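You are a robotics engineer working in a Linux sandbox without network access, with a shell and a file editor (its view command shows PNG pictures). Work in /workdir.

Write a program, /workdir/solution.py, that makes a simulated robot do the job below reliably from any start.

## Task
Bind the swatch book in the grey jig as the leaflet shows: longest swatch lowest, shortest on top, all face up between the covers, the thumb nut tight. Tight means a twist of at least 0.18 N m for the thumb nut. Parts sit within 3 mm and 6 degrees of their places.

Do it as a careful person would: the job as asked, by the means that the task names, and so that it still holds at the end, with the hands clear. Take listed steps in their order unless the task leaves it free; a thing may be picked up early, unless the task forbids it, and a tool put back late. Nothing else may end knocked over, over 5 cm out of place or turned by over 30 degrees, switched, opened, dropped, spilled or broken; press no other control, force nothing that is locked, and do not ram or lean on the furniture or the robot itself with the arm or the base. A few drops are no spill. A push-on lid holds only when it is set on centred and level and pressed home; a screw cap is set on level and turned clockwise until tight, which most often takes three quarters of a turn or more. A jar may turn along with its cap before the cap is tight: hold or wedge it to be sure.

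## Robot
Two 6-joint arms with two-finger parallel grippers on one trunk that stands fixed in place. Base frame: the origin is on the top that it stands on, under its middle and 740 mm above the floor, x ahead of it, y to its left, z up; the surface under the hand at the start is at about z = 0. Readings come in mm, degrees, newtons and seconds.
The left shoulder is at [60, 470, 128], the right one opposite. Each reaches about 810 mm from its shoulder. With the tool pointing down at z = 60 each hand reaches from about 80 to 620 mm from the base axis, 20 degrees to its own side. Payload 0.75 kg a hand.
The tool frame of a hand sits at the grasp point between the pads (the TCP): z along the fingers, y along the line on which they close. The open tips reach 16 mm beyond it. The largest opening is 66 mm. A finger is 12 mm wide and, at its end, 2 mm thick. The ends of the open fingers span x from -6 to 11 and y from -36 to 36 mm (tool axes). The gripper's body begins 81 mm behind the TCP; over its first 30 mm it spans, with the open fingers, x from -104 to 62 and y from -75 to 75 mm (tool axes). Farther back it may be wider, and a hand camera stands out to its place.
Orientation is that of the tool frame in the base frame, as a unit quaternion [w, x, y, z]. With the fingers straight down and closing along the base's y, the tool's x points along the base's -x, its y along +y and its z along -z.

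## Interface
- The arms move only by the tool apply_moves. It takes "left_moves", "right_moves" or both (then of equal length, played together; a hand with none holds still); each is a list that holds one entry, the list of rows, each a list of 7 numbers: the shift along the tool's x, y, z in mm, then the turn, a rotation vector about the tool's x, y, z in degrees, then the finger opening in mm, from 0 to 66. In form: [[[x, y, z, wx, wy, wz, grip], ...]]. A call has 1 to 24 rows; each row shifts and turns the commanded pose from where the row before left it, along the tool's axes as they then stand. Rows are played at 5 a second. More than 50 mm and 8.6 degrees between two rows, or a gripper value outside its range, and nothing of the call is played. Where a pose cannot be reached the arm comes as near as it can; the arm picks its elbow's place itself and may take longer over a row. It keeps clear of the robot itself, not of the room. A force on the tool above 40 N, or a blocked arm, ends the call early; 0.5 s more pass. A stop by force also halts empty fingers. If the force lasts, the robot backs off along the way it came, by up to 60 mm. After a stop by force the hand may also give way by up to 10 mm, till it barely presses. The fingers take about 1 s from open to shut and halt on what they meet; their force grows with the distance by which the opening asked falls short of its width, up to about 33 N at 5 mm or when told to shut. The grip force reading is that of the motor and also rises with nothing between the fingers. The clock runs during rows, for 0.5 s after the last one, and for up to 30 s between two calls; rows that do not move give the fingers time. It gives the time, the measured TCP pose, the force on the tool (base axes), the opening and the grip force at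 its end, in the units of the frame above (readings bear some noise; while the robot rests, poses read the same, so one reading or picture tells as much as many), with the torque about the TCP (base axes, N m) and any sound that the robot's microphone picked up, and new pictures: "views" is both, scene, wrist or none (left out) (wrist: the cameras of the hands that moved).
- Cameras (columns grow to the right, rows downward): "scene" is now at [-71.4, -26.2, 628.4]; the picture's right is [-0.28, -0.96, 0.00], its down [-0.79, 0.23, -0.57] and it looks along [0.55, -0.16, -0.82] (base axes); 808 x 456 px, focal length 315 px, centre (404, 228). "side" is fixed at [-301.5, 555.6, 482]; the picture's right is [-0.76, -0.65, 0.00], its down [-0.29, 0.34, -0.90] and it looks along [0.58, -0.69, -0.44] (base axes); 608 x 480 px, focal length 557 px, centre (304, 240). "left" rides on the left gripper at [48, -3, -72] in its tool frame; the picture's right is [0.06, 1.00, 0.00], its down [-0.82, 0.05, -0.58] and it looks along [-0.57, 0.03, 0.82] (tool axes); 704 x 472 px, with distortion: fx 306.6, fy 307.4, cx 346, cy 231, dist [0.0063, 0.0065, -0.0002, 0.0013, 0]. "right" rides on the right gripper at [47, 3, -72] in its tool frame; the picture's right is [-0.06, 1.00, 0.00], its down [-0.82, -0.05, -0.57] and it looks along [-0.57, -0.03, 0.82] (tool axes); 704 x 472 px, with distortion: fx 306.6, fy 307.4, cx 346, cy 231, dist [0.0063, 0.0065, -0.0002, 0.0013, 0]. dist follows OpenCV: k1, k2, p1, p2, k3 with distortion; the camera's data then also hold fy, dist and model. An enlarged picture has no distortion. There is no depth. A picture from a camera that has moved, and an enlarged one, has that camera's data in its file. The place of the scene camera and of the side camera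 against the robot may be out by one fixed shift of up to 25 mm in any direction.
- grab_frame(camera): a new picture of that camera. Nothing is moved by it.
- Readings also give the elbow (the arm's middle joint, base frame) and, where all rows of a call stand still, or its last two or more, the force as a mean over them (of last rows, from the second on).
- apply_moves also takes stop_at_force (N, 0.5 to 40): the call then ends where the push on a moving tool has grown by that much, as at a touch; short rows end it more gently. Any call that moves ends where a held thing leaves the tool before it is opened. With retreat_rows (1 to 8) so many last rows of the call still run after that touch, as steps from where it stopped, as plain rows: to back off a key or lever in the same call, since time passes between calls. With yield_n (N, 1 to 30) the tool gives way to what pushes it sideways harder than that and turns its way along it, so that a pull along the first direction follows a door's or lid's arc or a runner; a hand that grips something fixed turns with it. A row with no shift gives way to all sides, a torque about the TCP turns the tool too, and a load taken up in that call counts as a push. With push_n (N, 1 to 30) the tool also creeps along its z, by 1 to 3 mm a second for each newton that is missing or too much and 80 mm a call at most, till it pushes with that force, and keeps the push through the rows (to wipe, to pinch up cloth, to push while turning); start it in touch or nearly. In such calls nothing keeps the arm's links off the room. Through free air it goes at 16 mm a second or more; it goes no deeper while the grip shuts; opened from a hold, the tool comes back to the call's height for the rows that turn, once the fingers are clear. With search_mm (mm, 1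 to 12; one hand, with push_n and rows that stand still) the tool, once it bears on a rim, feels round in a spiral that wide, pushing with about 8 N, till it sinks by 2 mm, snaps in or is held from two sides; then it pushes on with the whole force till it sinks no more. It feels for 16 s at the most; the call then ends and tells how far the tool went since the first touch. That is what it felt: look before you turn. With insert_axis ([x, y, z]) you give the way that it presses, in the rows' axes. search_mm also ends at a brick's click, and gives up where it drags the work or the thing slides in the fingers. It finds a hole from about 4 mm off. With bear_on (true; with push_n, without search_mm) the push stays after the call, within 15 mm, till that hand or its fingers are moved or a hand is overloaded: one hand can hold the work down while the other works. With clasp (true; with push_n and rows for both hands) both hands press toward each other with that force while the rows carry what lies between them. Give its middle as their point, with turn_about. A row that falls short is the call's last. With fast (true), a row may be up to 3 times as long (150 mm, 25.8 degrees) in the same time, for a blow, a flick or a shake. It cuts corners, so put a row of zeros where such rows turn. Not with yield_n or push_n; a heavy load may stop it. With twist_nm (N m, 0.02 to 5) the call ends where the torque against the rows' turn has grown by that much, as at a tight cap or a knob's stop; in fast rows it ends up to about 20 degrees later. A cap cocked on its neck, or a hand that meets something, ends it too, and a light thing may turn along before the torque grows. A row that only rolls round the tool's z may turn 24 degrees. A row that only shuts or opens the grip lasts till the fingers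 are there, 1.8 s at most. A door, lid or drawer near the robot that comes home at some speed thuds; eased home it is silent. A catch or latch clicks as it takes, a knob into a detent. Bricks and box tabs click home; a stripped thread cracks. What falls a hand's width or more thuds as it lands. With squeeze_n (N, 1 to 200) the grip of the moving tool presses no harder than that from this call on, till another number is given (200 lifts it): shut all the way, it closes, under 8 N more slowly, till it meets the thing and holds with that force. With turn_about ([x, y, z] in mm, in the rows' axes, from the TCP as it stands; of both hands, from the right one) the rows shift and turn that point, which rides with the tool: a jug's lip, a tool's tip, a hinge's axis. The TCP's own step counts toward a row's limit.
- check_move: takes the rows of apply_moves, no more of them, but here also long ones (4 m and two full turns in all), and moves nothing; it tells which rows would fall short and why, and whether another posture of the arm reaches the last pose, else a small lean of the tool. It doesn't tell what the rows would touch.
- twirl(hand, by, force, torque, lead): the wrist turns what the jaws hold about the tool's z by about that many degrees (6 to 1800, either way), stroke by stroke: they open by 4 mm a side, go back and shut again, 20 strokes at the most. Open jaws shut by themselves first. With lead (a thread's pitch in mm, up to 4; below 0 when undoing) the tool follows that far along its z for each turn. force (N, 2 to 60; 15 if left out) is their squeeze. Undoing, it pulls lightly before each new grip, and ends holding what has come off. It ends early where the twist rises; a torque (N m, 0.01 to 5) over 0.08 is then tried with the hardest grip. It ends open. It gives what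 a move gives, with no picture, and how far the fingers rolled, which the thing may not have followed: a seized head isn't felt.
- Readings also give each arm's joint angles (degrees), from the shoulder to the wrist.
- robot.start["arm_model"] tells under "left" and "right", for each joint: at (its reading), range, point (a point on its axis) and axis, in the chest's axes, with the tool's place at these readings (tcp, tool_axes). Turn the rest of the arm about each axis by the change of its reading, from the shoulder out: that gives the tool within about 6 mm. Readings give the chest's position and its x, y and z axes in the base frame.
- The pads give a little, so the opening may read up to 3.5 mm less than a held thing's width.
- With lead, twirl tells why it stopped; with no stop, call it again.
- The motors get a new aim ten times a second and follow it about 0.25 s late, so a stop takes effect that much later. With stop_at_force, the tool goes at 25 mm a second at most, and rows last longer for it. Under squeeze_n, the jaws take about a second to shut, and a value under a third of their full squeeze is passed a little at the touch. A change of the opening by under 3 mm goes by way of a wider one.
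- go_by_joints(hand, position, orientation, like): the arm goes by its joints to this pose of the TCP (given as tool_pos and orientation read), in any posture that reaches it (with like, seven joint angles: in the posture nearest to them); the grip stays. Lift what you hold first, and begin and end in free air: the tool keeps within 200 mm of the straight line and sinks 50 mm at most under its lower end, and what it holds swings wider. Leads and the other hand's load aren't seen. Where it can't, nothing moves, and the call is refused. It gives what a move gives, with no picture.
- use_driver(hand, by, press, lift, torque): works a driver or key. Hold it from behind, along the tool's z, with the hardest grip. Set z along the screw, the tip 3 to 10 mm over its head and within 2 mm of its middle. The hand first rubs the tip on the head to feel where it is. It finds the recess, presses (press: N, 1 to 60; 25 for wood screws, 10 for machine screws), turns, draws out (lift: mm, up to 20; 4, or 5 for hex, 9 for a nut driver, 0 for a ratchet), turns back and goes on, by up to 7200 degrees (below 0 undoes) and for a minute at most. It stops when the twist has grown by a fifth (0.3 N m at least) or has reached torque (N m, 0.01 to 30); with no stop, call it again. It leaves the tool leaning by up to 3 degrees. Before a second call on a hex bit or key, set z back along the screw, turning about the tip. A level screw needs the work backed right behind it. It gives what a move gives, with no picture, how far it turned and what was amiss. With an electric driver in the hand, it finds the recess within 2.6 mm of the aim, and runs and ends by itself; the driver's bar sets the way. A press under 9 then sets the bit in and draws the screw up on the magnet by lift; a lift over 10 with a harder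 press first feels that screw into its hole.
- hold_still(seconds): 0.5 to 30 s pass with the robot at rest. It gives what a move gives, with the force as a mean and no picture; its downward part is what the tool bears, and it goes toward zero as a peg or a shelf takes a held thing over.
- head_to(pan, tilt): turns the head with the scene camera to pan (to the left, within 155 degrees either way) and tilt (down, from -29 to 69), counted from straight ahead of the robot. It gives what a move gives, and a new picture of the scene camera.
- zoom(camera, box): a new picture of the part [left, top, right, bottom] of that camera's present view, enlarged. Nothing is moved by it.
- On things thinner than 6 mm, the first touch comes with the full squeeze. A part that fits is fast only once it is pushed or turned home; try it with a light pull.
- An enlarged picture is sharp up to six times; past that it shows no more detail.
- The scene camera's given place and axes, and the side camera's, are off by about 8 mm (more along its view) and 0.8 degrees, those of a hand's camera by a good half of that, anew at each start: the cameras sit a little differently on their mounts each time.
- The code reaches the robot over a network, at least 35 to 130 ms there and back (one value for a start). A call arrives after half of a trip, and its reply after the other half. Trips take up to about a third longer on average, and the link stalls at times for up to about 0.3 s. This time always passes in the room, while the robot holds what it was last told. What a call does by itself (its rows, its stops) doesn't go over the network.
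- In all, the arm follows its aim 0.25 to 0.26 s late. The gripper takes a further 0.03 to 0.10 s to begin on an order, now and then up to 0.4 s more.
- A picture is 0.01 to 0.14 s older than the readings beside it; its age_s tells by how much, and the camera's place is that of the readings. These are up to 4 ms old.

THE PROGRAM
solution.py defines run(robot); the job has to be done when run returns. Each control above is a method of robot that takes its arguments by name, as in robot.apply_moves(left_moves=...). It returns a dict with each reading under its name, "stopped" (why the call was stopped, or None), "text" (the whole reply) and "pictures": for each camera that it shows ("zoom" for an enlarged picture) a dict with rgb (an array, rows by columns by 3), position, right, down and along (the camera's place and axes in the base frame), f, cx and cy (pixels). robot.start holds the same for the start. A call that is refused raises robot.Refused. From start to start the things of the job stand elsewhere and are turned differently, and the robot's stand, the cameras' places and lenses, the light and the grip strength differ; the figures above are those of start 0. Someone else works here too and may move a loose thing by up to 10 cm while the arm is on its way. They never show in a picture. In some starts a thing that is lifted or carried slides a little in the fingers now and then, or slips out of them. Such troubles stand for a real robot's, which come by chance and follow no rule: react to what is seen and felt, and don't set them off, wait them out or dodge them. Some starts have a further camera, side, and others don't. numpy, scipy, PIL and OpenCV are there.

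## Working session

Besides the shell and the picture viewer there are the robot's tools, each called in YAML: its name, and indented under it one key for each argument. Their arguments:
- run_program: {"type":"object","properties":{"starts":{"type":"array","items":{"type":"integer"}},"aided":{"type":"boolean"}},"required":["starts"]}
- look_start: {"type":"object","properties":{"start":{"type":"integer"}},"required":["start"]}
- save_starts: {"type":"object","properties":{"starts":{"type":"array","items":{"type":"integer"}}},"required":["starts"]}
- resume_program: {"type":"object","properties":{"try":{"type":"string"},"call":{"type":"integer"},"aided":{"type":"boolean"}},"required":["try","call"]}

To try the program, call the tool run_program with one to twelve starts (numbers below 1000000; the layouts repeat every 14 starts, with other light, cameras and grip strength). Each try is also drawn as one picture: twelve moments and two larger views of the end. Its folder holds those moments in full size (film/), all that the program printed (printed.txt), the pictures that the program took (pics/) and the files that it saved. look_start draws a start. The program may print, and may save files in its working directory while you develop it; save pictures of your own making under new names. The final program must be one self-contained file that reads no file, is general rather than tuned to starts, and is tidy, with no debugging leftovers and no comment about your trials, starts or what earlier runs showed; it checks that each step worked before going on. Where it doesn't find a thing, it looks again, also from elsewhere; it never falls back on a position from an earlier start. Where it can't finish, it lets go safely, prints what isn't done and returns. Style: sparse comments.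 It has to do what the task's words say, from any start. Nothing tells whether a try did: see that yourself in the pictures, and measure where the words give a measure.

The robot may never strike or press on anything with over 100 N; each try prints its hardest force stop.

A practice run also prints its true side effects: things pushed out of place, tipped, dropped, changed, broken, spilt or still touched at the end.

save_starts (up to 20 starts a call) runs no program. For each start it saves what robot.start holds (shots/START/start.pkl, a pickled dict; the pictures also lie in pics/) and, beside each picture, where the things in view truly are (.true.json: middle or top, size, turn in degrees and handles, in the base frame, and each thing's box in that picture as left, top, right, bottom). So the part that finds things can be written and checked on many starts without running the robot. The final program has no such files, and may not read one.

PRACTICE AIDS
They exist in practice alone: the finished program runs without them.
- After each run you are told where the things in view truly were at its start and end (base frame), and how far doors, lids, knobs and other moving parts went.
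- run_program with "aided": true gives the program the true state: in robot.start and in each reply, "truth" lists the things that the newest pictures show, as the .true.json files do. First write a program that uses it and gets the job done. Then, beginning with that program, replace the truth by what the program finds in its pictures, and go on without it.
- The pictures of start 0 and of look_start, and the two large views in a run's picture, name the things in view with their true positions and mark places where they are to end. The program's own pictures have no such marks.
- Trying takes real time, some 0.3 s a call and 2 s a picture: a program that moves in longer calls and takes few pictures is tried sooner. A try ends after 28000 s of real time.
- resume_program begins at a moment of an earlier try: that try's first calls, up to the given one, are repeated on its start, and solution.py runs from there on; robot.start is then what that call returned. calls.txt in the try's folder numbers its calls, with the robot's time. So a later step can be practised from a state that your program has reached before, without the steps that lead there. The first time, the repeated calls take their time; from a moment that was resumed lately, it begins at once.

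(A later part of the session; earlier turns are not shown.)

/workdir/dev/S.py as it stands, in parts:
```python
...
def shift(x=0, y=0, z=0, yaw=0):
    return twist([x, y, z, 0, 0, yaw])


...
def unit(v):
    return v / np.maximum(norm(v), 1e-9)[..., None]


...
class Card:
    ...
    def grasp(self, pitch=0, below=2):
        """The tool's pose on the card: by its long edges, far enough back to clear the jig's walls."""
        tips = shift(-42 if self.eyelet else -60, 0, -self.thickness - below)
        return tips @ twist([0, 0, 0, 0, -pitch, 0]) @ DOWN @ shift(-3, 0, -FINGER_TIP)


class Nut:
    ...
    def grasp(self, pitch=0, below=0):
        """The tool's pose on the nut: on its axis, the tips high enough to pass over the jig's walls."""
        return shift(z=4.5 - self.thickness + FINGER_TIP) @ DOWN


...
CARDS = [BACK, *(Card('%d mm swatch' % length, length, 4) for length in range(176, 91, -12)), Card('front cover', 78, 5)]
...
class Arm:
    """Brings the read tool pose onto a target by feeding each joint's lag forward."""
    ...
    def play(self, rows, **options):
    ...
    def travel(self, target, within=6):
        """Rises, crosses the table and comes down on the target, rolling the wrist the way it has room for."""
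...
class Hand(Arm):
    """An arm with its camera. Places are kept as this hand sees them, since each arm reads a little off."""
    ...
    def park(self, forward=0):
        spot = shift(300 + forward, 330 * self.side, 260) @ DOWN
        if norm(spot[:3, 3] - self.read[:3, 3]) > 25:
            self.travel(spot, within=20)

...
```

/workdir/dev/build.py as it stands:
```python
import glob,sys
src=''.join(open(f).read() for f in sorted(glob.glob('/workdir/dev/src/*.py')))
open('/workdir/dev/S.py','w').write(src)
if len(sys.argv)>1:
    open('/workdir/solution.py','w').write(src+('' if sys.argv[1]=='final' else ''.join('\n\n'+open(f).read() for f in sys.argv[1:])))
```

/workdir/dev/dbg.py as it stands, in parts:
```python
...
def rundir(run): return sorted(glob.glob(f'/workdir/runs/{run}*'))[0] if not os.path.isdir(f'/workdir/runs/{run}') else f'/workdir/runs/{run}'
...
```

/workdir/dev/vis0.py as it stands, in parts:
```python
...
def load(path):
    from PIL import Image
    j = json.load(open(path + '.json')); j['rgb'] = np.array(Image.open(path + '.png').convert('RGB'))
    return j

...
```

View /workdir/pics/m.png

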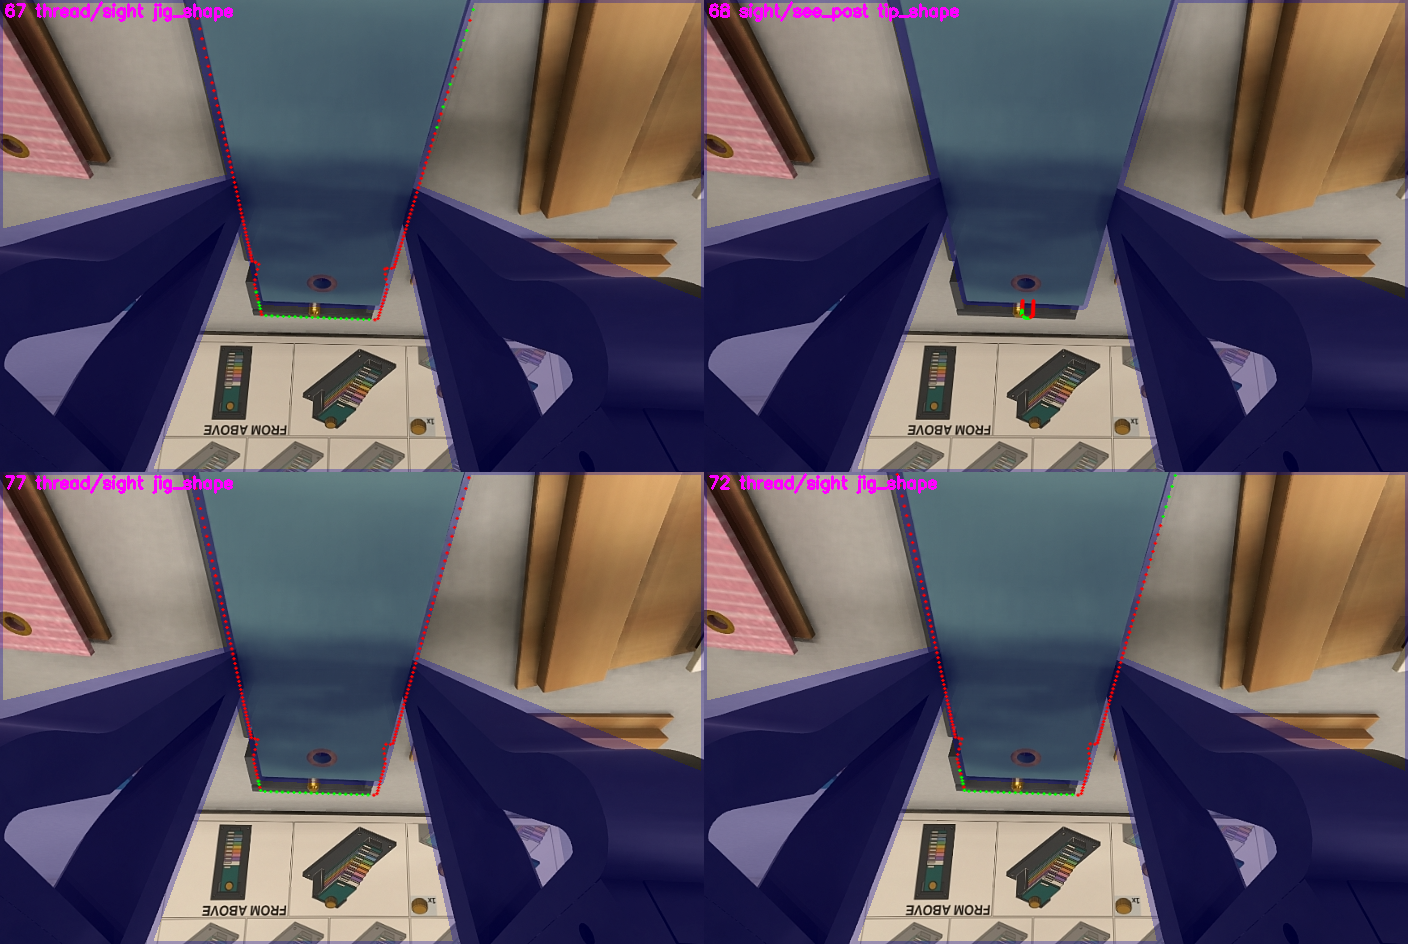

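```bash
cd /workdir; cat > dev/e5.py <<'E'
import pickle
def run(robot):
    out=[]
    h=Hand(robot,'left'); h.park()
    def rec(tag):
        r=h.reply; out.append((tag,r['t'],np.array(r['left_joint angles'])[Arm.JOINTS],h.q.copy(),h.read.copy(),r['left_wrist_force'],r['left_moment']))
    for name,pitch in (('far',10),('far',25)):
        T=shift(368,-43,170)@CARDS[1].grasp(pitch)
        h.travel(T); rec('start %s %d'%(name,pitch))
        down=h.read[:3,:3].T@[0,0,-1]; out_=h.read[:3,:3].T@unit(np.array([265.,-513,0])); side=h.read[:3,:3].T@unit(np.array([513.,265,0]))
        def step(v,tag,n,still=1):
            for i in range(n):
                h.play([[*v,0,0,0,66]]+[[0]*6+[66]]*still); rec(tag)
        step(-down*10,'up10',1); step(down*2,'down2',16); step(down*0,'wait',3,8); step(-down*2,'up2',12)
        step(side*1,'side1',8); step(-side*1,'side-1',8)
        step(-out_*1,'in1',6); step(out_*1,'out1',6)
        h.aim=h.q+h.sag
    pickle.dump(out,open('out.pkl','wb'))
E
python3 dev/build.py dev/e5.py
```

```text
(no output)
```

run_program:
  starts: [4]
  aided: true

```text
start 4: the program crashed; ended at 4 s after 1 calls; force stops 0; side effects: none; picture: runs/015_start4/film.png
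truly, at the start (base frame, mm): back cover middle [409.0, 121.0, 43.0], turned 4.0 degrees; grey swatch middle [244.0, -279.0, 18.0], turned -93.0 degrees; blue swatch middle [206.0, 235.0, 18.0], turned -67.0 degrees; green swatch middle [276.0, 80.0, 18.0], turned -67.0 degrees; yellow swatch middle [255.0, -450.0, 18.0], turned -93.0 degrees; orange swatch middle [190.0, 320.0, 18.0], turned -67.0 degrees; pink swatch middle [278.0, -195.0, 18.0], turned -93.0 degrees; purple swatch middle [276.0, -365.0, 18.0], turned -93.0 degrees; white swatch middle [271.0, 170.0, 18.0], turned -67.0 degrees; front cover middle [453.0, -240.0, 19.0], turned -170.0 degrees; thumb nut middle [468.0, -334.0, 8.0], turned -98.0 degrees; card rest middle [409.0, 121.0, 8.0], turned 4.0 degrees; card rest middle [242.0, -321.0, 8.0], turned -93.0 degrees; card rest middle [222.0, 196.0, 8.0], turned -67.0 degrees; card rest middle [453.0, -240.0, 8.0], turned -170.0 degrees; leaflet middle [640.0, 11.0, 133.0], turned -89.0 degrees
truly, at the end (base frame, mm): back cover middle [409.0, 121.0, 43.0], turned 4.0 degrees; grey swatch middle [244.0, -279.0, 18.0], turned -93.0 degrees; blue swatch middle [206.0, 235.0, 18.0], turned -67.0 degrees; green swatch middle [276.0, 80.0, 18.0], turned -67.0 degrees; yellow swatch middle [255.0, -450.0, 18.0], turned -93.0 degrees; orange swatch middle [190.0, 320.0, 18.0], turned -67.0 degrees; pink swatch middle [278.0, -195.0, 18.0], turned -93.0 degrees; purple swatch middle [276.0, -365.0, 18.0], turned -93.0 degrees; white swatch middle [271.0, 170.0, 18.0], turned -67.0 degrees; front cover middle [453.0, -240.0, 19.0], turned -170.0 degrees; thumb nut middle [468.0, -334.0, 8.0], turned -98.0 degrees; rolled sock middle [322.0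, 485.0, 22.0], turned -23.0 degrees; rolled sock middle [250.0, 485.0, 22.0], turned -90.0 degrees; card rest middle [242.0, -321.0, 8.0], turned -93.0 degrees; card rest middle [222.0, 196.0, 8.0], turned -67.0 degrees; rolled sock middle [394.0, 485.0, 22.0], turned 44.0 degrees
Traceback (most recent call last):
  File "solution.py", line 1010, in run
    h.travel(T); rec('start %s %d'%(name,pitch))
    ~~~~~~~~^^^
  File "solution.py", line 520, in travel
    raise Trouble('the %s hand cannot reach there' % self.name)
<run_path>.Trouble: the left hand cannot reach there
```

```bash
cd /workdir/dev; cat > t17.py <<'E'
from dbg import *
o=pickle.load(open(rundir('015')+'/out.pkl','rb'))
np.set_printoptions(suppress=True,linewidth=220,formatter={'float':lambda v:f'{v:5.1f}'})
u=unit(np.array([265.,-513,0])); B=np.array([u,[-u[1],u[0],0],[0,0,1]])
for tag,t,qr,q,T,F,M in o[:62]:
    if tag.startswith('start'): q0,T0=qr,T; print(tag,qr)
    print(f'{tag[:6]:6s}',(qr-q0)[[0,1,2,4]],'pos',B@(T[:3,3]-T0[:3,3]),'F',B@F,'M',f'{(B@M)[1]:.2f}')
E
python3 t17.py
```

```text
Traceback (most recent call last):
  File "/workdir/dev/t17.py", line 2, in <module>
    o=pickle.load(open(rundir('015')+'/out.pkl','rb'))
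                  ~~~~^^^^^^^^^^^^^^^^^^^^^^^^^^^^^^^
FileNotFoundError: [Errno 2] No such file or directory: '/workdir/runs/015_start4/out.pkl'
```

```bash
cd /workdir; ls; ls dev dev/src runs; wc -l dev/src/*.py; cat dev/build.py
```

```text
dev
pics
runs
shots
solution.py
start0
dev:
S.py
ba0.py
base0.py
build.py
dbg.py
e1.py
e2.py
e3.py
e4.py
e5.py
fing.py
h.py
kin0.py
mont.py
src
t1.py
t10.py
t11.py
t12.py
t13.py
t14.py
t15.py
t16.py
t17.py
t2.py
t3.py
t4.py
t5.py
t6.py
t7.py
t8.py
t9.py
v.py
vis0.py

dev/src:
a_geom.py
b_vision.py
c_things.py
d_arm.py
e_survey.py
f_hand.py
g_job.py

runs:
002_start3
003_start3
003_start5
004_start3
005_start17
005_start17_fit.pkl
005_start3
005_start3_fit.pkl
007_start0
007_start1
007_start2
007_start3
007_start4
007_start5
007_start6
008_start4
008_start9
009_start4
010_start0
011_start3
012_start3
013_start3
014_start4
015_start4
jigfits.pkl
jigs.pkl
jigviews.pkl
   75 dev/src/a_geom.py
  201 dev/src/b_vision.py
   97 dev/src/c_things.py
  159 dev/src/d_arm.py
  115 dev/src/e_survey.py
   93 dev/src/f_hand.py
  259 dev/src/g_job.py
  999 total
import glob,sys
src=''.join(open(f).read() for f in sorted(glob.glob('/workdir/dev/src/*.py')))
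open('/workdir/dev/S.py','w').write(src)
if len(sys.argv)>1:
    open('/workdir/solution.py','w').write(src+('' if sys.argv[1]=='final' else ''.join('\n\n'+open(f).read() for f in sys.argv[1:])))
```

```bash
cd /workdir; cat dev/src/a_geom.py dev/src/b_vision.py
```

```text
"""Binds the swatch book: back cover into the jig, swatches from the longest up, front cover, thumb nut."""
import copy

import cv2
import numpy as np
from scipy.spatial.transform import Rotation


class Trouble(Exception):
    """A step that did not work out."""


# Poses are 4x4 matrices, lengths are in mm and angles in degrees.

def frame(R=np.eye(3), p=(0, 0, 0)):
    T = np.eye(4)
    T[:3, :3], T[:3, 3] = R, p
    return T


def turn(vector):
    return Rotation.from_rotvec(np.asarray(vector, float), degrees=True).as_matrix()


def twist(step):
    return frame(turn(step[3:]), step[:3])


def untwist(T):
    return np.r_[T[:3, 3], Rotation.from_matrix(T[:3, :3]).as_rotvec(degrees=True)]


def shift(x=0, y=0, z=0, yaw=0):
    return twist([x, y, z, 0, 0, yaw])


def inv(T):
    return frame(T[:3, :3].T, -T[:3, :3].T @ T[:3, 3])


def act(T, points):
    return np.asarray(points, float) @ T[:3, :3].T + T[:3, 3]


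def norm(v):
    return np.linalg.norm(v, axis=-1)


def unit(v):
    return v / np.maximum(norm(v), 1e-9)[..., None]


def square(M):
    u, _, vt = np.linalg.svd(M)
    return u @ vt


def yaw_of(T):
    return np.degrees(np.arctan2(T[1, 0], T[0, 0]))


def tilt_of(T):
    return np.degrees(np.arccos(np.clip(T[2, 2], -1, 1)))


def levelling(T):
    """The smallest turn that stands the z axis of T upright."""
    return turn(unit(np.cross(T[:3, 2], [0, 0, 1])) * tilt_of(T))


def levelled(T):
    return frame(levelling(T) @ T[:3, :3], T[:3, 3])


DOWN = frame(np.diag([-1.0, 1.0, -1.0]))


class Shot:
    """A picture, its camera, and the pixels that are known to show something in the way."""

    def __init__(self, picture, pose=None):
        axes = np.column_stack([picture['right'], picture['down'], picture['along']])
        self.pose = frame(square(axes), picture['position']) if pose is None else pose
        self.rgb = picture['rgb'].astype(np.float32)
        self.f = np.array([picture['f'], picture.get('fy', picture['f'])])
        self.centre = np.array([picture['cx'], picture['cy']]) - 0.5
        self.dist = picture.get('dist', [0] * 5)
        self.clear = np.zeros(self.rgb.shape[:2], np.uint8)
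        self.clear[3:-3, 3:-3] = 1
        self.foreign = None

    def project(self, points):
        """Pixels of points given in the camera's frame."""
        depth = np.maximum(points[..., 2], 1e-2)
        x, y = np.clip(points[..., 0] / depth, -4, 4), np.clip(points[..., 1] / depth, -4, 4)
        k1, k2, p1, p2, _ = self.dist
        r2 = x * x + y * y
        k = 1 + r2 * (k1 + r2 * k2)
        return np.stack([x * k + 2 * p1 * x * y + p2 * (r2 + 2 * x * x),
                         y * k + 2 * p2 * x * y + p1 * (r2 + 2 * y * y)], -1) * self.f + self.centre

    def pixels(self, T, points):
        return self.project(act(inv(self.pose) @ T, points))

    def hide(self, T, points, margin=3):
        hull = cv2.convexHull(np.round(self.pixels(T, points)).astype(np.int32))
        cv2.fillConvexPoly(self.clear, hull, 0)
        cv2.polylines(self.clear, [hull], True, 0, 2 * margin + 1)

    def shows(self, uv):
        return sample(self.clear, uv, cv2.INTER_NEAREST) > 0

    def colour(self, T, points):
        uv = self.pixels(T, points)
        uv = uv[self.shows(uv)]
        return np.median(sample(self.rgb, uv), axis=0) if len(uv) else np.zeros(3)

    def keyed(self, T, points):
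        """A copy that rates each pixel from 0 to 1 by how foreign it is to the colours common at these points."""
        shot, uv = copy.copy(self), self.pixels(T, points)
        uv = uv[self.shows(uv)]
        if len(uv) > 50:
            smooth = cv2.GaussianBlur(self.rgb, (0, 0), 0.8)
            cv2.setRNGSeed(0)
            _, labels, centres = cv2.kmeans(sample(smooth, uv), 10, None, (cv2.TERM_CRITERIA_MAX_ITER, 12, 0), 1,
                                            cv2.KMEANS_PP_CENTERS)
            common = centres[np.bincount(labels[:, 0], minlength=10) > 0.025 * len(uv)]
            apart = np.min([((smooth - c) ** 2).sum(2) - 0.75 * ((smooth - c) @ unit(c)) ** 2 for c in common], axis=0)
            shot.foreign = (apart / (apart + 15 ** 2)).astype(np.float32)
        return shot


def sample(image, uv, method=cv2.INTER_LINEAR):
    grid = uv.reshape(len(uv), -1, 2).astype(np.float32)
    return cv2.remap(image, grid, None, method).reshape(uv.shape[:-1] + image.shape[2:])


# A shape maps the eye's place to points on its outline, their tangents and the part each belongs to.
# Outlines run anticlockwise round the material.

def trace(corners, spacing):
    """Evenly spaced points and tangents along a polyline."""
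    corners = np.asarray(corners, float)
    legs = np.diff(corners, axis=0)
    marks = np.r_[0, np.cumsum(norm(legs))]
    count = max(int(marks[-1] / spacing), 1)
    run = (np.arange(count) + 0.5) * marks[-1] / count
    leg = np.searchsorted(marks, run) - 1
    return corners[leg] + unit(legs[leg]) * (run - marks[leg])[:, None], unit(legs[leg])


def block(xs, ys, zs):
    return np.array([[x, y, z] for x in xs for y in ys for z in zs], float)


def circle(radius, z, count=32):
    angle = np.arange(count) * 2 * np.pi / count
    return np.c_[radius * np.cos(angle), radius * np.sin(angle), np.full(count, z)]


def silhouette(solids, eye, spacing):
    """The outline of a union of convex solids seen from above."""
    def flat(points):
        return ((points[:, :2] - eye[:2]) / np.maximum(eye[2] - points[:, 2:], 1)).astype(np.float32)

    hulls = [s[cv2.convexHull(flat(s), returnPoints=False)[:, 0]] for s in solids]
    pieces = []
    for index, hull in enumerate(hulls):
        points, tangents = trace(np.vstack([hull, hull[:1]]), spacing)
        free = np.ones(len(points), bool)
        for other in hulls[:index] + hulls[index + 1:]:
            free &= [cv2.pointPolygonTest(flat(other), tuple(map(float, p)), True) < -0.005 for p in flat(points)]
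        pieces.append((points[free], tangents[free], np.full(free.sum(), index)))
    return tuple(np.concatenate(column) for column in zip(*pieces))


class Outline:
    """A shape at a pose as one shot sees it, with how its edges move when the pose changes."""

    def __init__(self, shot, T, shape):
        self.to_camera = inv(shot.pose) @ T
        self.points, tangents, self.parts = shape(inv(self.to_camera)[:3, 3])
        self.uv = shot.pixels(T, self.points)
        self.along = unit(shot.pixels(T, self.points + 0.1 * tangents) - self.uv)
        self.out = np.c_[-self.along[:, 1], self.along[:, 0]]
        self.scale = shot.f[0] / np.maximum(act(self.to_camera, self.points)[:, 2], 20)
        self.slopes = np.stack([((shot.pixels(T @ twist(0.05 * e), self.points) - self.uv) * self.out).sum(1) / 0.05
                                for e in np.eye(6)], 1)
        self.seen = shot.shows(self.uv)


def contrast(shot, outline, steps, gap, image):
    """For each change of pose: how well the outline parts one even colour from its surroundings."""
    turned = np.einsum('hij,pj->hpi', turn(steps[:, 3:]), outline.points, optimize=True) + steps[:, None, :3]
    uv = shot.project(act(outline.to_camera, turned))
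    reach = outline.out * (gap * outline.scale)[:, None]
    seen = shot.shows(uv - reach) & shot.shows(uv + reach)
    inside, outside = sample(image, uv - reach), sample(image, uv + reach)
    if shot.foreign is None:
        own = (inside * seen[..., None]).sum(1, keepdims=True) / (seen.sum(1)[:, None, None] + 1e-3)
        near, far = norm(inside - own.astype(np.float32)), norm(outside - own.astype(np.float32))
        inside, outside = near / (near + 20), far / (far + 20)
    merit = outside - inside
    return (merit * seen).sum(1) / (seen.sum(1) + 0.15 * seen.shape[1])


def search(shot, T, shape, spread, gaps=(5, 4, 3, 2, 1.4, 1), count=2500):
    """Evolves poses round T toward the best contrast. Returns the best one and its contrast."""
    rng, spread = np.random.default_rng(0), np.array(spread, float) + 1e-3
    outline = Outline(shot, T, shape)
    rows = outline.slopes[outline.seen] / outline.scale[outline.seen, None]
    if len(rows) < 10:
        return T, 0.0
    steps = rng.normal(size=(2 * count, 6)) * spread
    for gap in gaps:
        image = cv2.GaussianBlur(shot.rgb if shot.foreign is None else shot.foreign, (0, 0),
                                 0.35 * gap * np.median(outline.scale[outline.seen]))
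        merit = contrast(shot, outline, steps, gap, image)
        order = np.argsort(0.004 * ((steps / spread) ** 2).sum(1) - merit)[:50]
        best, score = steps[order], merit[order[0]]
        scatter = np.linalg.inv(rows.T @ rows / len(rows) / (0.25 * gap) ** 2 + np.diag(4 / spread ** 2))
        steps = np.vstack([best, best[rng.integers(50, size=count)] + rng.multivariate_normal([0] * 6, scatter, count)])
    return T @ twist(best[0]), score


def edge_offsets(shot, outline, reach):
    """How far outward the picture's edge lies from each outline point, in pixels, and whether there is one."""
    across = np.arange(-reach - 3, reach + 3.1, 0.5)
    line = outline.uv[:, None] + across[:, None] * outline.out[:, None]
    colours = np.mean([sample(shot.rgb, line + k * outline.along[:, None]) for k in (-1.5, -0.5, 0.5, 1.5)], axis=0)
    strength = np.zeros(colours.shape[:2])
    strength[:, 2:-2] = norm(colours[:, 4:] + colours[:, 3:-1] - colours[:, 1:-3] - colours[:, :-4]) / 2
    peak = (strength >= np.roll(strength, 1, 1)) & (strength > np.roll(strength, -1, 1)) & (np.abs(across) <= reach)
    rank = peak * np.sqrt(strength) * np.exp(-0.5 * (across / reach) ** 2)
    if shot.foreign is not None:
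        foreign = sample(shot.foreign, line)
        rank[:, 5:-5] *= 0.1 + np.maximum(foreign[:, 10:] - foreign[:, :-10], 0)
    rows, at = np.arange(len(line)), np.clip(rank.argmax(1), 1, len(across) - 2)
    before, top, after = (strength[rows, at + k] for k in (-1, 0, 1))
    offsets = across[at] + 0.25 * (before - after) / np.minimum(before - 2 * top + after, -1e-6)
    return offsets, peak[rows, at] & (top > 7) & shot.shows(line[rows, at])


class Fit:
    """The pose that lays a shape's outline on the picture's edges, staying within about spread of a guess."""

    def __init__(self, shot, guess, shape, spread, start=None):
        stiffness = np.diag(1 / (np.array(spread, float) + 1e-3) ** 2)
        self.shot, self.pose = shot, guess if start is None else start
        for reach in (5, 3, 2) if shot.foreign is None else (9, 5, 3, 2):
            self.outline = outline = Outline(shot, self.pose, shape)
            offsets, found = edge_offsets(shot, outline, reach)
            J, drift, step = outline.slopes, untwist(inv(guess) @ self.pose), np.zeros(6)
            for cut in np.geomspace(reach + 1, 1.2, 6):
                weight = found * np.clip(1 - ((offsets - J @ step) / cut) ** 2, 0, 1) ** 2
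                step = np.linalg.solve(J.T @ (weight[:, None] * J) + stiffness,
                                       J.T @ (weight * offsets) - stiffness @ drift)
            self.pose = self.pose @ twist(step)
        self.offsets, self.hits = offsets - J @ step, weight > 0.1

    def support(self, *parts):
        """The share of the outline in view that has an edge under it."""
        chosen = self.outline.seen & (np.isin(self.outline.parts, parts) if parts else True)
        return (self.hits & chosen).sum() / max(chosen.sum(), 5)


def locate(shot, guess, shape, spread, **options):
    return Fit(shot, guess, shape, spread, search(shot, guess, shape, spread, **options)[0])


def locate_part(shot, guess, part, spread):
    """Like locate, and with the part's own colours telling its edges from stripes and from edges behind it."""
    start = search(shot, guess, part.shape, spread, gaps=(5, 4, 3, 2))[0] if max(spread[:3]) > 6 else guess
    shot = shot.keyed(start, part.face)
    start = search(shot, start, part.shape, np.minimum(spread, [6, 4, 8, 4, 5, 3]), gaps=(3, 2, 1.4, 1), count=1200)[0]
    return Fit(shot, guess, part.shape, spread, start)
```

```bash
cd /workdir; cat dev/src/c_things.py dev/src/d_arm.py
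```

```text
# Cards have their origin on the top face at the hole or post, with x toward that end.
# The jig has its origin on the table under the post's place, the nut at the middle of its top.
HALF_WIDTH, HEAD, EYELET = 27.0, 15.5, 6.45
RAIL_TOP, POST_FOOT, POST_TOP, FINGER_TIP = 20.0, 25.0, 75.0, 15.7
SIDES, HEAD_END, TAIL_END, RING = range(4)

JIG = [block((-189.3, 39.4), (-54.6, 54.6), (1.3, 10)), block((-10.5, 23.9), (-35.6, 35.6), (10, 62.9))]
POST = np.vstack([circle(3, POST_FOOT - POST_TOP), circle(3, -1.3), circle(1.8, 0)])


class Card:
    width, freedom = 2 * HALF_WIDTH, np.ones(6)

    def __init__(self, name, length, thickness, eyelet=True):
        self.name, self.length, self.thickness, self.eyelet = name, length, thickness, eyelet
        self.solid = block((HEAD - length, HEAD), (-HALF_WIDTH, HALF_WIDTH), (-thickness, 0))
        self.middle = shift(HEAD - length / 2)
        self.lookout = shift(HEAD - length + 35, 0, 110) @ DOWN
        face = block(np.arange(HEAD - length + 14, HEAD - 6, 1.3), np.arange(-21, 21.1, 1.1), [0])
        self.face = face[(np.abs(face[:, 1]) > 11) | (face[:, 0] < -12)]

    def shape(self, eye):
        points, tangents, _ = silhouette([self.solid], eye, 3)
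        if eye[2] < 165:  # from close by, a visible cut face makes a double edge
            points, tangents = points[points[:, 2] > -0.1], tangents[points[:, 2] > -0.1]
        parts = np.where(np.abs(tangents[:, 0]) > 0.5, SIDES, np.where(points[:, 0] > 0, HEAD_END, TAIL_END))
        if not self.eyelet:
            return points, tangents, parts
        ring = circle(EYELET, 0, 28)
        return (np.vstack([points, ring]), np.vstack([tangents, np.cross(unit(ring), [0, 0, 1])]),
                np.r_[parts, [RING] * len(ring)])

    def shown_by(self, fit):
        return fit.support(SIDES) > 0.55 and fit.support(HEAD_END, RING) > 0.5

    def is_whole_in(self, fit):
        """Whether the card's colour runs right to the tail, on one side of the label at least."""
        corners = [block(HEAD - self.length + np.arange(2, 9), side * np.arange(6, 23), [0]) for side in (1, -1)]
        return min(np.median(sample(fit.shot.foreign, fit.shot.pixels(fit.pose, c))) for c in corners) < 0.55

    def grasp(self, pitch=0, below=2):
        """The tool's pose on the card: by its long edges, far enough back to clear the jig's walls."""
        tips = shift(-42 if self.eyelet else -60, 0, -self.thickness - below)
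        return tips @ twist([0, 0, 0, 0, -pitch, 0]) @ DOWN @ shift(-3, 0, -FINGER_TIP)


class Nut:
    name, length, width, thickness = 'thumb nut', 26.0, 26.0, 15.0
    freedom = np.array([1, 1, 1, 0.05, 0.05, 0])
    solid = np.vstack([circle(13, -thickness), circle(13, 0)])
    face = np.vstack([circle(radius, 0) for radius in range(2, 9)])
    middle, lookout = shift(), shift(-25, 0, 90) @ DOWN

    def shape(self, eye):
        rim = circle(11.5, 0, 72)
        return rim, np.cross([0, 0, 1], unit(rim)), np.zeros(len(rim), int)

    def shown_by(self, fit):
        return fit.support() > 0.5

    def grasp(self, pitch=0, below=0):
        """The tool's pose on the nut: on its axis, the tips high enough to pass over the jig's walls."""
        return shift(z=4.5 - self.thickness + FINGER_TIP) @ DOWN


BACK, NUT = Card('back cover', 186, 5, eyelet=False), Nut()
CARDS = [BACK, *(Card('%d mm swatch' % length, length, 4) for length in range(176, 91, -12)), Card('front cover', 78, 5)]


def jig_shape(eye):
    return silhouette(JIG, eye, 3.5)


def tip_shape(eye):
    points, tangents, parts = silhouette([POST], eye, 0.5)
    return tuple(column[points[:, 2] > -10] for column in (points, tangents, parts))


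def finger_corners(opening, side):
    """From the back edge of a finger round its tip to its front edge, in the tool's frame."""
    corners = np.array([[14.1, 15.7, -14], [7.9, 3.5, 15.7], [7.9, 0.1, 15.7], [-1.6, 0.1, 15.7], [-18.1, 4.7, -30]])
    return (corners + [0, opening / 2, 0]) * [1, side, 1]


def finger_shape(opening):
    traced = [trace(finger_corners(opening, side)[::-side], 1.2) for side in (1, -1)]
    points, tangents = (np.vstack(column) for column in zip(*traced))
    return lambda eye: (points, tangents, (points[:, 1] > 0).astype(int))


def hide_fingers(shot, tool, opening):
    for side in (1, -1):
        corners = finger_corners(opening, side)
        beyond = [[22, side * (opening / 2 + 34), -48], [-31, side * (opening / 2 + 7), -66], [0, side * 110, -66]]
        shot.hide(tool, np.vstack([corners, beyond]), int(shot.f[0] / 90))


class Arm:
    """Brings the read tool pose onto a target by feeding each joint's lag forward."""

    JOINTS = [0, 1, 3, 4, 5, 6]

    def __init__(self, robot, name):
        self.robot, self.name = robot, name
        self.side = 1 if name == 'left' else -1
        model, chest = robot.start['arm_model'][name], np.array(robot.start['chest position'])
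        self.zero, self.limits, points, axes = (np.array(model[k], float)[self.JOINTS]
                                                for k in ('at', 'range', 'point', 'axis'))
        self.points, self.axes = points + chest, unit(axes)
        self.home = frame(square(np.array(model['tool_axes']).T), model['tcp'] + chest)
        self.lean = np.eye(3)
        self.take(robot.start)
        self.grip = 66
        self.aim = self.q.copy()
        self.sag = np.zeros(6)

    def take(self, reply):
        w, x, y, z = reply[self.name + '_orientation']
        self.read = frame(Rotation.from_quat([x, y, z, w]).as_matrix(), reply[self.name + '_tool_pos'])
        self.q = self.solve(self.read, np.array(reply[self.name + '_joint angles'])[self.JOINTS])
        self.width = reply[self.name + '_width']
        self.reply = reply

    @property
    def pose(self):
        """The read pose, with the tilt of the hand as its camera last showed it."""
        return frame(self.lean @ self.read[:3, :3], self.read[:3, 3])

    def chain(self, q):
        T, axes, points = np.eye(4), [], []
        for axis, point, R in zip(self.axes, self.points, turn(self.axes * (q - self.zero)[:, None])):
            axes.append(T[:3, :3] @ axis)
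            points.append(act(T, point))
            T = T @ frame(R, point - R @ point)
        T = T @ self.home
        return T, np.c_[np.radians(np.cross(axes, T[:3, 3] - np.array(points))), axes].T

    def solve(self, target, q):
        for _ in range(40):
            T, J = self.chain(q)
            error = np.r_[target[:3, 3] - T[:3, 3], untwist(target @ inv(T))[3:]]
            if np.abs(error).max() < 1e-3:
                break
            step = np.linalg.solve(J.T @ J + 1e-3 * np.eye(6), J.T @ error)
            q = q + step * min(1, 15 / np.abs(step).max())
            q[2] = max(q[2], self.limits[2, 0])
        return q

    def joints_for(self, target, q=None, margin=2):
        """Joint angles for a target, or None if it is out of reach."""
        target = frame(self.lean.T @ target[:3, :3], target[:3, 3])
        q = self.solve(target, self.q if q is None else q)
        near = np.abs(untwist(inv(target) @ self.chain(q)[0])).max() < 0.1
        return q if near and np.all(q > self.limits[:, 0] + margin) and np.all(q < self.limits[:, 1] - margin) else None

    def posture(self, target):
        """Joint angles for a target from any side, with the elbow up."""
        away = target[:2, 3] - self.points[0, :2]
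        bearing = -self.side * np.degrees(np.arctan2(away[1], away[0]))
        roll = (bearing + self.side * yaw_of(target @ DOWN) + 180) % 360 - 180
        return self.joints_for(target, np.array([bearing, 20, 60, 0, 100, roll]), margin=5)

    def ease(self, *targets):
        """How far the elbow stays bent at the worst of the targets; 0 if one is out of reach."""
        return min(0 if q is None else q[2] for q in map(self.posture, targets))

    def within_reach(self, target):
        """The target, drawn toward the shoulder and turned toward the arm's own way as far as need be."""
        for _ in range(15):
            if self.ease(target) > 20:
                break
            target = shift(*15 * unit(self.points[0, :2] - target[:2, 3])) @ target
            target = target @ shift(yaw=2 * np.sign(yaw_of(target @ DOWN)))
        return target

    def play(self, rows, **options):
        for first in range(0, len(rows), 24):
            part = [[float(v) for v in row] for row in rows[first:first + 24]]
            self.take(self.robot.apply_moves(**{self.name + '_moves': [part]}, **options))
            if self.reply['stopped']:
                self.aim = self.q + self.sag
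                return False
        return True

    def friction(self, target):
        """How far each joint trails its aim while it moves; the shoulder's share grows with the reach."""
        reach = norm(target[:2, 3] - self.points[0, :2])
        return np.array([0.24, np.interp(reach, [270, 540], [0.38, 0.78]), 0.38, 0.16, 0.09, 0.18])

    def move(self, *targets, step=35, learn=True, **options):
        """One pass along straight lines through the targets. False if it was stopped."""
        q, aim, here, rows = self.q, self.aim, self.pose, []
        for target in targets:
            delta = untwist(inv(here) @ target)
            count = int(1.5 * max(norm(delta[:3]) / step, norm(delta[3:]) / 7)) + 1 + (norm(delta[:3]) > 4)
            drag = np.zeros(6)
            for share in np.sin(np.linspace(0, np.pi / 2, count + 1)[1:]):
                wanted = self.joints_for(here @ twist(delta * share), q, margin=-1)
                if wanted is None:
                    raise Trouble('the %s hand cannot reach there' % self.name)
                moving = np.abs(wanted - q) > 0.035
                drag = np.where(moving, np.sign(wanted - q) * self.friction(target), drag)
                q = np.where(moving, wanted, q)
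                last, aim = aim, np.clip(q + self.sag + drag, self.limits[:, 0] + 0.5, self.limits[:, 1] - 0.5)
                row = untwist(inv(self.chain(last)[0]) @ self.chain(aim)[0])
                pieces = int(max(norm(row[:3]) / 49, norm(row[3:]) / 8.4)) + 1
                marks = [twist(row * i / pieces) for i in range(pieces + 1)]
                rows += [[*untwist(inv(a) @ b), self.grip] for a, b in zip(marks, marks[1:])]
            here = target
        self.aim, gain = aim, 1.0 if norm(delta[:3]) > 30 else 0.7
        if not self.play(rows + [[0] * 6 + [self.grip]], **options):
            return False
        if learn:
            self.sag += gain * np.where(drag != 0, q - self.q, 0)
        return True

    def miss(self, target):
        error = untwist(inv(target) @ self.pose)
        return max(norm(error[:3]), 2 * norm(error[3:]))

    def goto(self, *targets, within=2.0, step=35):
        """Moves through free air and settles on the last target."""
        for _ in range(7):
            if not self.move(*targets, step=step):
                raise Trouble('the %s hand met something: %s' % (self.name, self.reply['stopped']))
            targets = targets[-1:]
            if self.miss(targets[0]) < within:
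                break

    def sink(self, target):
        """One short step down. False if something holds the hand up."""
        sag = self.sag.copy()
        if self.move(target, step=8) and self.read[2, 3] < target[2, 3] + 3:
            return True
        self.sag = sag
        return False

    def travel(self, target, within=6):
        """Rises, crosses the table and comes down on the target, rolling the wrist the way it has room for."""
        goal = self.posture(target)
        if goal is None:
            raise Trouble('the %s hand cannot reach there' % self.name)
        height = max(self.read[2, 3], target[2, 3])
        count = int(np.abs(goal - self.q)[[0, 5]].max() / 60) + 2
        way = []
        for q in np.linspace(self.q, goal, count):
            T = self.chain(q)[0]
            way.append(frame(self.lean @ T[:3, :3], [*T[:2, 3], height]))
        way = [T for T in way if min(norm(T[:3, 3] - end[:3, 3]) for end in (self.read, target)) > 15 and self.ease(T)]
        self.goto(*way, target, within=within)

    def set_grip(self, opening, **options):
        self.grip = opening
        self.play([[0] * 6 + [opening]] * 3, **options)
```

```bash
cd /workdir; cat dev/src/e_survey.py dev/src/f_hand.py
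```

```text
class Plan(Shot):
    """Scene pictures joined into one view straight down, a pixel to the millimetre at the cards' height."""

    NEAR, FAR, WIDE, LEVEL = 40, 660, 660, 20

    def __init__(self, shots):
        eye = shots[0].pose[:3, 3]
        x, y = np.mgrid[self.FAR:self.NEAR:-1, self.WIDE:-self.WIDE:-1]
        ground = np.stack([x, y, np.full(x.shape, self.LEVEL)], -1)
        total, weights = np.zeros(ground.shape), np.full(x.shape + (1,), 1e-6)
        for shot in shots:
            uv = shot.pixels(np.eye(4), ground)
            weight = sample(cv2.distanceTransform(shot.clear, cv2.DIST_L2, 3), uv)[..., None] ** 2
            total, weights = total + weight * sample(shot.rgb, uv), weights + weight
        super().__init__({'rgb': total / weights, 'position': eye, 'f': eye[2] - self.LEVEL,
                          'right': [0, -1, 0], 'down': [-1, 0, 0], 'along': [0, 0, -1],
                          'cx': self.WIDE - eye[1] + 0.5, 'cy': self.FAR - eye[0] + 0.5})
        self.clear &= weights[..., 0] > 1
        self.table = np.median(self.rgb[self.clear > 0], axis=0)
        self.tint = cv2.GaussianBlur(self.rgb / self.table, (0, 0), 1)

    def place(self, uv, z, yaw=0):
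        eye = self.pose[:3, 3]
        level = np.array([self.FAR - uv[1], self.WIDE - uv[0], self.LEVEL])
        return shift(*(eye + (level - eye) * (eye[2] - z) / self.f[0]), yaw)

    def peaks(self, response, count):
        response = (response * self.clear).astype(np.float32)
        v, u = np.nonzero((response == cv2.dilate(response, np.ones((21, 21)))) & (response > 0))
        return [(u[i], v[i]) for i in np.argsort(-response[v, u])[:count]]

    def strips(self, mask, least_width, least_area, z):
        """The middle of each large patch of a mask, once for each way along it."""
        disc = cv2.getStructuringElement(cv2.MORPH_ELLIPSE, (least_width, least_width))
        mask = cv2.morphologyEx((mask * self.clear).astype(np.uint8), cv2.MORPH_CLOSE, np.ones((7, 7)))
        mask = cv2.morphologyEx(mask, cv2.MORPH_OPEN, disc)
        for contour in cv2.findContours(mask, cv2.RETR_EXTERNAL, cv2.CHAIN_APPROX_NONE)[0]:
            if least_area < cv2.contourArea(contour) < 4 * least_area:
                middle, (a, b), angle = cv2.minAreaRect(contour)
                for flip in (0, 180):
                    yield self.place(middle, z, flip - angle - 90 * (a > b))

    def find_jig(self):
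        dark = (self.tint.max(2) < 0.68) & (self.tint.min(2) > 0.65 * self.tint.max(2))
        fits = [locate(self, middle @ shift(70, 0, -10), jig_shape, [12, 8, 12, 0.7, 0.7, 4])
                for middle in self.strips(dark, 61, 16000, 10)]
        return max((fit for fit in fits if fit.support() > 0.7), key=Fit.support, default=None)

    def find_back_cover(self):
        """Poses of the long teal card, first those with a brass post at their head."""
        red, green, blue = np.moveaxis(self.tint, 2, 0)
        teal = (red < 0.62 * np.minimum(green, blue)) & (np.abs(green - blue) < 0.25 * green)
        found = []
        for middle in self.strips(teal, 19, 4300, self.LEVEL):
            fit = locate(self, middle @ inv(BACK.middle), BACK.shape, [6, 6, 3, 12, 2, 3])
            post = [self.colour(fit.pose @ twist([0, 0, 0, roll, 0, 0]), np.outer(range(15, 46, 3), [0, 0, 1]))
                    for roll in range(-45, 46, 3)]
            if fit.support() > 0.55:
                found.append((max(brassiness(colour / self.table) for colour in post), fit.pose))
        return [pose for _, pose in sorted(found, key=lambda item: -item[0])]

    def card_at(self, spot):
        """Reads the way and length of the card round an eyelet. Returns how sure that is, its pose and its length."""
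        xs, yaws, ends = np.arange(HEAD + 3, -190, -1.5), np.arange(0, 360, 2), np.arange(-21, 22, 7)
        ys = np.r_[HALF_WIDTH - 3.5, 3.5 - HALF_WIDTH, HALF_WIDTH + 3.5, -3.5 - HALF_WIDTH, ends]
        origin, grid = self.place(spot, self.LEVEL), block(xs, ys, [0])
        own = self.colour(origin, np.vstack([circle(10, 0), circle(12, 0)]))
        uv = self.pixels(origin, grid @ turn(np.outer(yaws, [0, 0, -1])))
        apart = norm(sample(self.rgb, uv) - own).reshape(len(yaws), len(xs), len(ys))
        other = apart / (apart + 25)
        sides = (other[..., 2:4] - other[..., :2]).sum(2)
        across = other[..., 4:].mean(2)
        step = across[:, 4:] - across[:, :-4]
        merit = (np.cumsum(sides[:, 2:-2] - 0.25, axis=1) + 36 * (step - step[:, :1]))[:, 45:]
        way, end = np.unravel_index(merit.argmax(), merit.shape)
        length = HEAD - xs[end + 47]
        return merit.max() / length ** 0.5, origin @ shift(yaw=yaws[way]), length

    def find_cards(self):
        """Every card with an eyelet, as (length, pose)."""
        def around(image, inner, outer):
            radius = np.hypot(*np.mgrid[-13:14, -13:14])
            kernel = ((radius >= inner) & (radius <= outer)).astype(np.float32)
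            return cv2.filter2D(image, -1, kernel / kernel.sum())

        rim = around(self.tint, 9, 12)
        unevenness = np.sqrt(np.abs(around(self.tint ** 2, 9, 12) - rim ** 2).sum(2))
        response = norm(around(self.tint, 0, 6.5) - rim) / (unevenness + 0.15)
        return [(length, pose) for merit, pose, length in map(self.card_at, self.peaks(response, 24)) if merit > 4]

    def find_nuts(self):
        """Places of round brass things, the likeliest first."""
        brass = np.clip(brassiness(self.tint), 0, 0.75).astype(np.float32)
        radius = np.hypot(*np.mgrid[-26:27, -26:27])
        core, rim = radius < 12, (radius > 21) & (radius < 26)
        response = cv2.filter2D(brass, -1, core / core.sum() - rim / rim.sum())
        return [self.place((u, v), NUT.thickness / 2) @ shift(z=NUT.thickness / 2)
                for u, v in self.peaks(response, 3) if response[v, u] > 0.35]

    def bare_spots(self, part):
        """Places on the table between the arms for a part and the fingers beside it, the barest first."""
        marks = norm(self.tint - cv2.GaussianBlur(self.tint, (0, 0), 6)) + 0.2 * norm(self.tint - 1)
        marks = np.where(self.clear, marks, 1).astype(np.float32)
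        area = block(np.arange(-part.length / 2 - 15, part.length / 2 + 16, 4), np.arange(-44, 45, 4), [0])
        spots = [shift(x, y, 0, yaw) for x in range(100, 361, 15) for y in range(-150, 151, 15)
                 for yaw in range(-80, 81, 20)]
        spots.sort(key=lambda spot: (sample(marks, self.pixels(spot, area)) ** 4).mean())
        return [spot @ inv(part.middle) @ shift(z=part.thickness) for spot in spots]


def brassiness(tint):
    red, green, blue = np.moveaxis(tint, -1, 0)
    return (np.minimum(red, 1.3 * green) - blue) / (np.maximum(red, green) + 0.05)


class Hand(Arm):
    """An arm with its camera. Places are kept as this hand sees them, since each arm reads a little off."""

    def __init__(self, robot, name):
        super().__init__(robot, name)
        self.nominal = self.mount = inv(self.read) @ Shot(robot.start['pictures'][name]).pose
        self.offset = np.eye(4)
        self.jig = self.jig_lean = None
        self.part = self.held = None

    def shot(self, fingers=True):
        shot = Shot(self.robot.grab_frame(camera=self.name)['pictures'][self.name])
        self.read = shot.pose @ inv(self.nominal)
        shot.pose = self.pose @ self.mount
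        if fingers:
            hide_fingers(shot, self.pose, self.width + 1)
        return shot

    def park(self, forward=0):
        spot = shift(300 + forward, 330 * self.side, 260) @ DOWN
        if norm(spot[:3, 3] - self.read[:3, 3]) > 25:
            self.travel(spot, within=20)

    def rise(self, height):
        if self.read[2, 3] < height - 8:
            self.goto(self.within_reach(shift(z=height - self.read[2, 3]) @ self.pose), within=10)

    def calibrate(self):
        """Finds how the camera really sits from the outline of the fingers."""
        for forward in (0, -70, 50, -35):
            self.park(forward)
            shot = self.shot(fingers=False)
            fit = locate(shot, self.pose, finger_shape(self.width), [6, 4, 6, 0.45, 0.45, 0.45],
                         gaps=(3, 2.5, 2, 1.5, 1, 0.7, 0.5))
            if min(fit.support(0), fit.support(1)) > 0.8:
                self.mount = inv(fit.pose) @ shot.pose
                return
        raise Trouble('the %s camera does not show its fingers' % self.name)

    def level_on(self, seen):
        """Takes a thing that lies level as the measure of the hand's tilt, and returns its place anew."""
        before = self.pose
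        self.lean = levelling(seen) @ self.lean
        return self.pose @ inv(before) @ seen

    def see_jig(self, shot, spread):
        fit = locate(shot, self.jig, jig_shape, spread)
        if fit.support() < 0.6:
            raise Trouble('the %s camera does not show the jig' % self.name)
        self.jig, self.jig_lean = self.level_on(fit.pose), self.lean
        shot.pose = self.pose @ self.mount

    def see(self, part, guess, spread, shot=None):
        fit = locate_part(shot or self.shot(), guess, part, spread)
        if not part.shown_by(fit):
            raise Trouble('the %s is not where it was' % part.name)
        return fit

    def holds(self, part):
        return part.width - 5 < self.width < part.width + 3 and self.grip < self.width

    def see_held(self, spread):
        """Measures how the held part sits in the fingers, and returns the picture."""
        if not self.holds(self.part):
            raise Trouble('the %s has slipped out' % self.part.name)
        shot = self.shot()
        self.held = inv(self.pose) @ self.see(self.part, self.pose @ self.held, spread * self.part.freedom, shot).pose
        return shot

    def seize(self, part, pose, pitch=0):
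        """Comes down on a part by sight and shuts the fingers on it."""
        grasp = part.grasp(pitch, np.clip(pose[2, 3] - part.thickness - 5, 0.5, 2))
        self.travel(pose @ shift(z=30) @ grasp, within=3)
        pose = self.see(part, pose, [4, 4, 4, 1.5, 1.5, 1.5] * part.freedom).pose
        if part is not NUT and tilt_of(pose) < 3:
            pose = self.level_on(pose)
        self.grip = min(part.width + 18, 66)
        self.goto(pose @ shift(z=10) @ grasp, within=1.5)
        pose = self.see(part, pose, [1.5, 1.5, 1.5, 0.7, 0.7, 0.7] * part.freedom).pose
        for above in (5, 0, 0):
            self.sink(pose @ shift(z=above) @ grasp)
            if self.miss(pose @ grasp) < 1.5:
                break
        self.part, self.held = part, inv(self.pose) @ pose
        self.set_grip(0)
        if not self.holds(part):
            raise Trouble('the fingers missed the %s' % part.name)

    def let_go(self):
        self.set_grip(66)
        self.part = self.held = None
```

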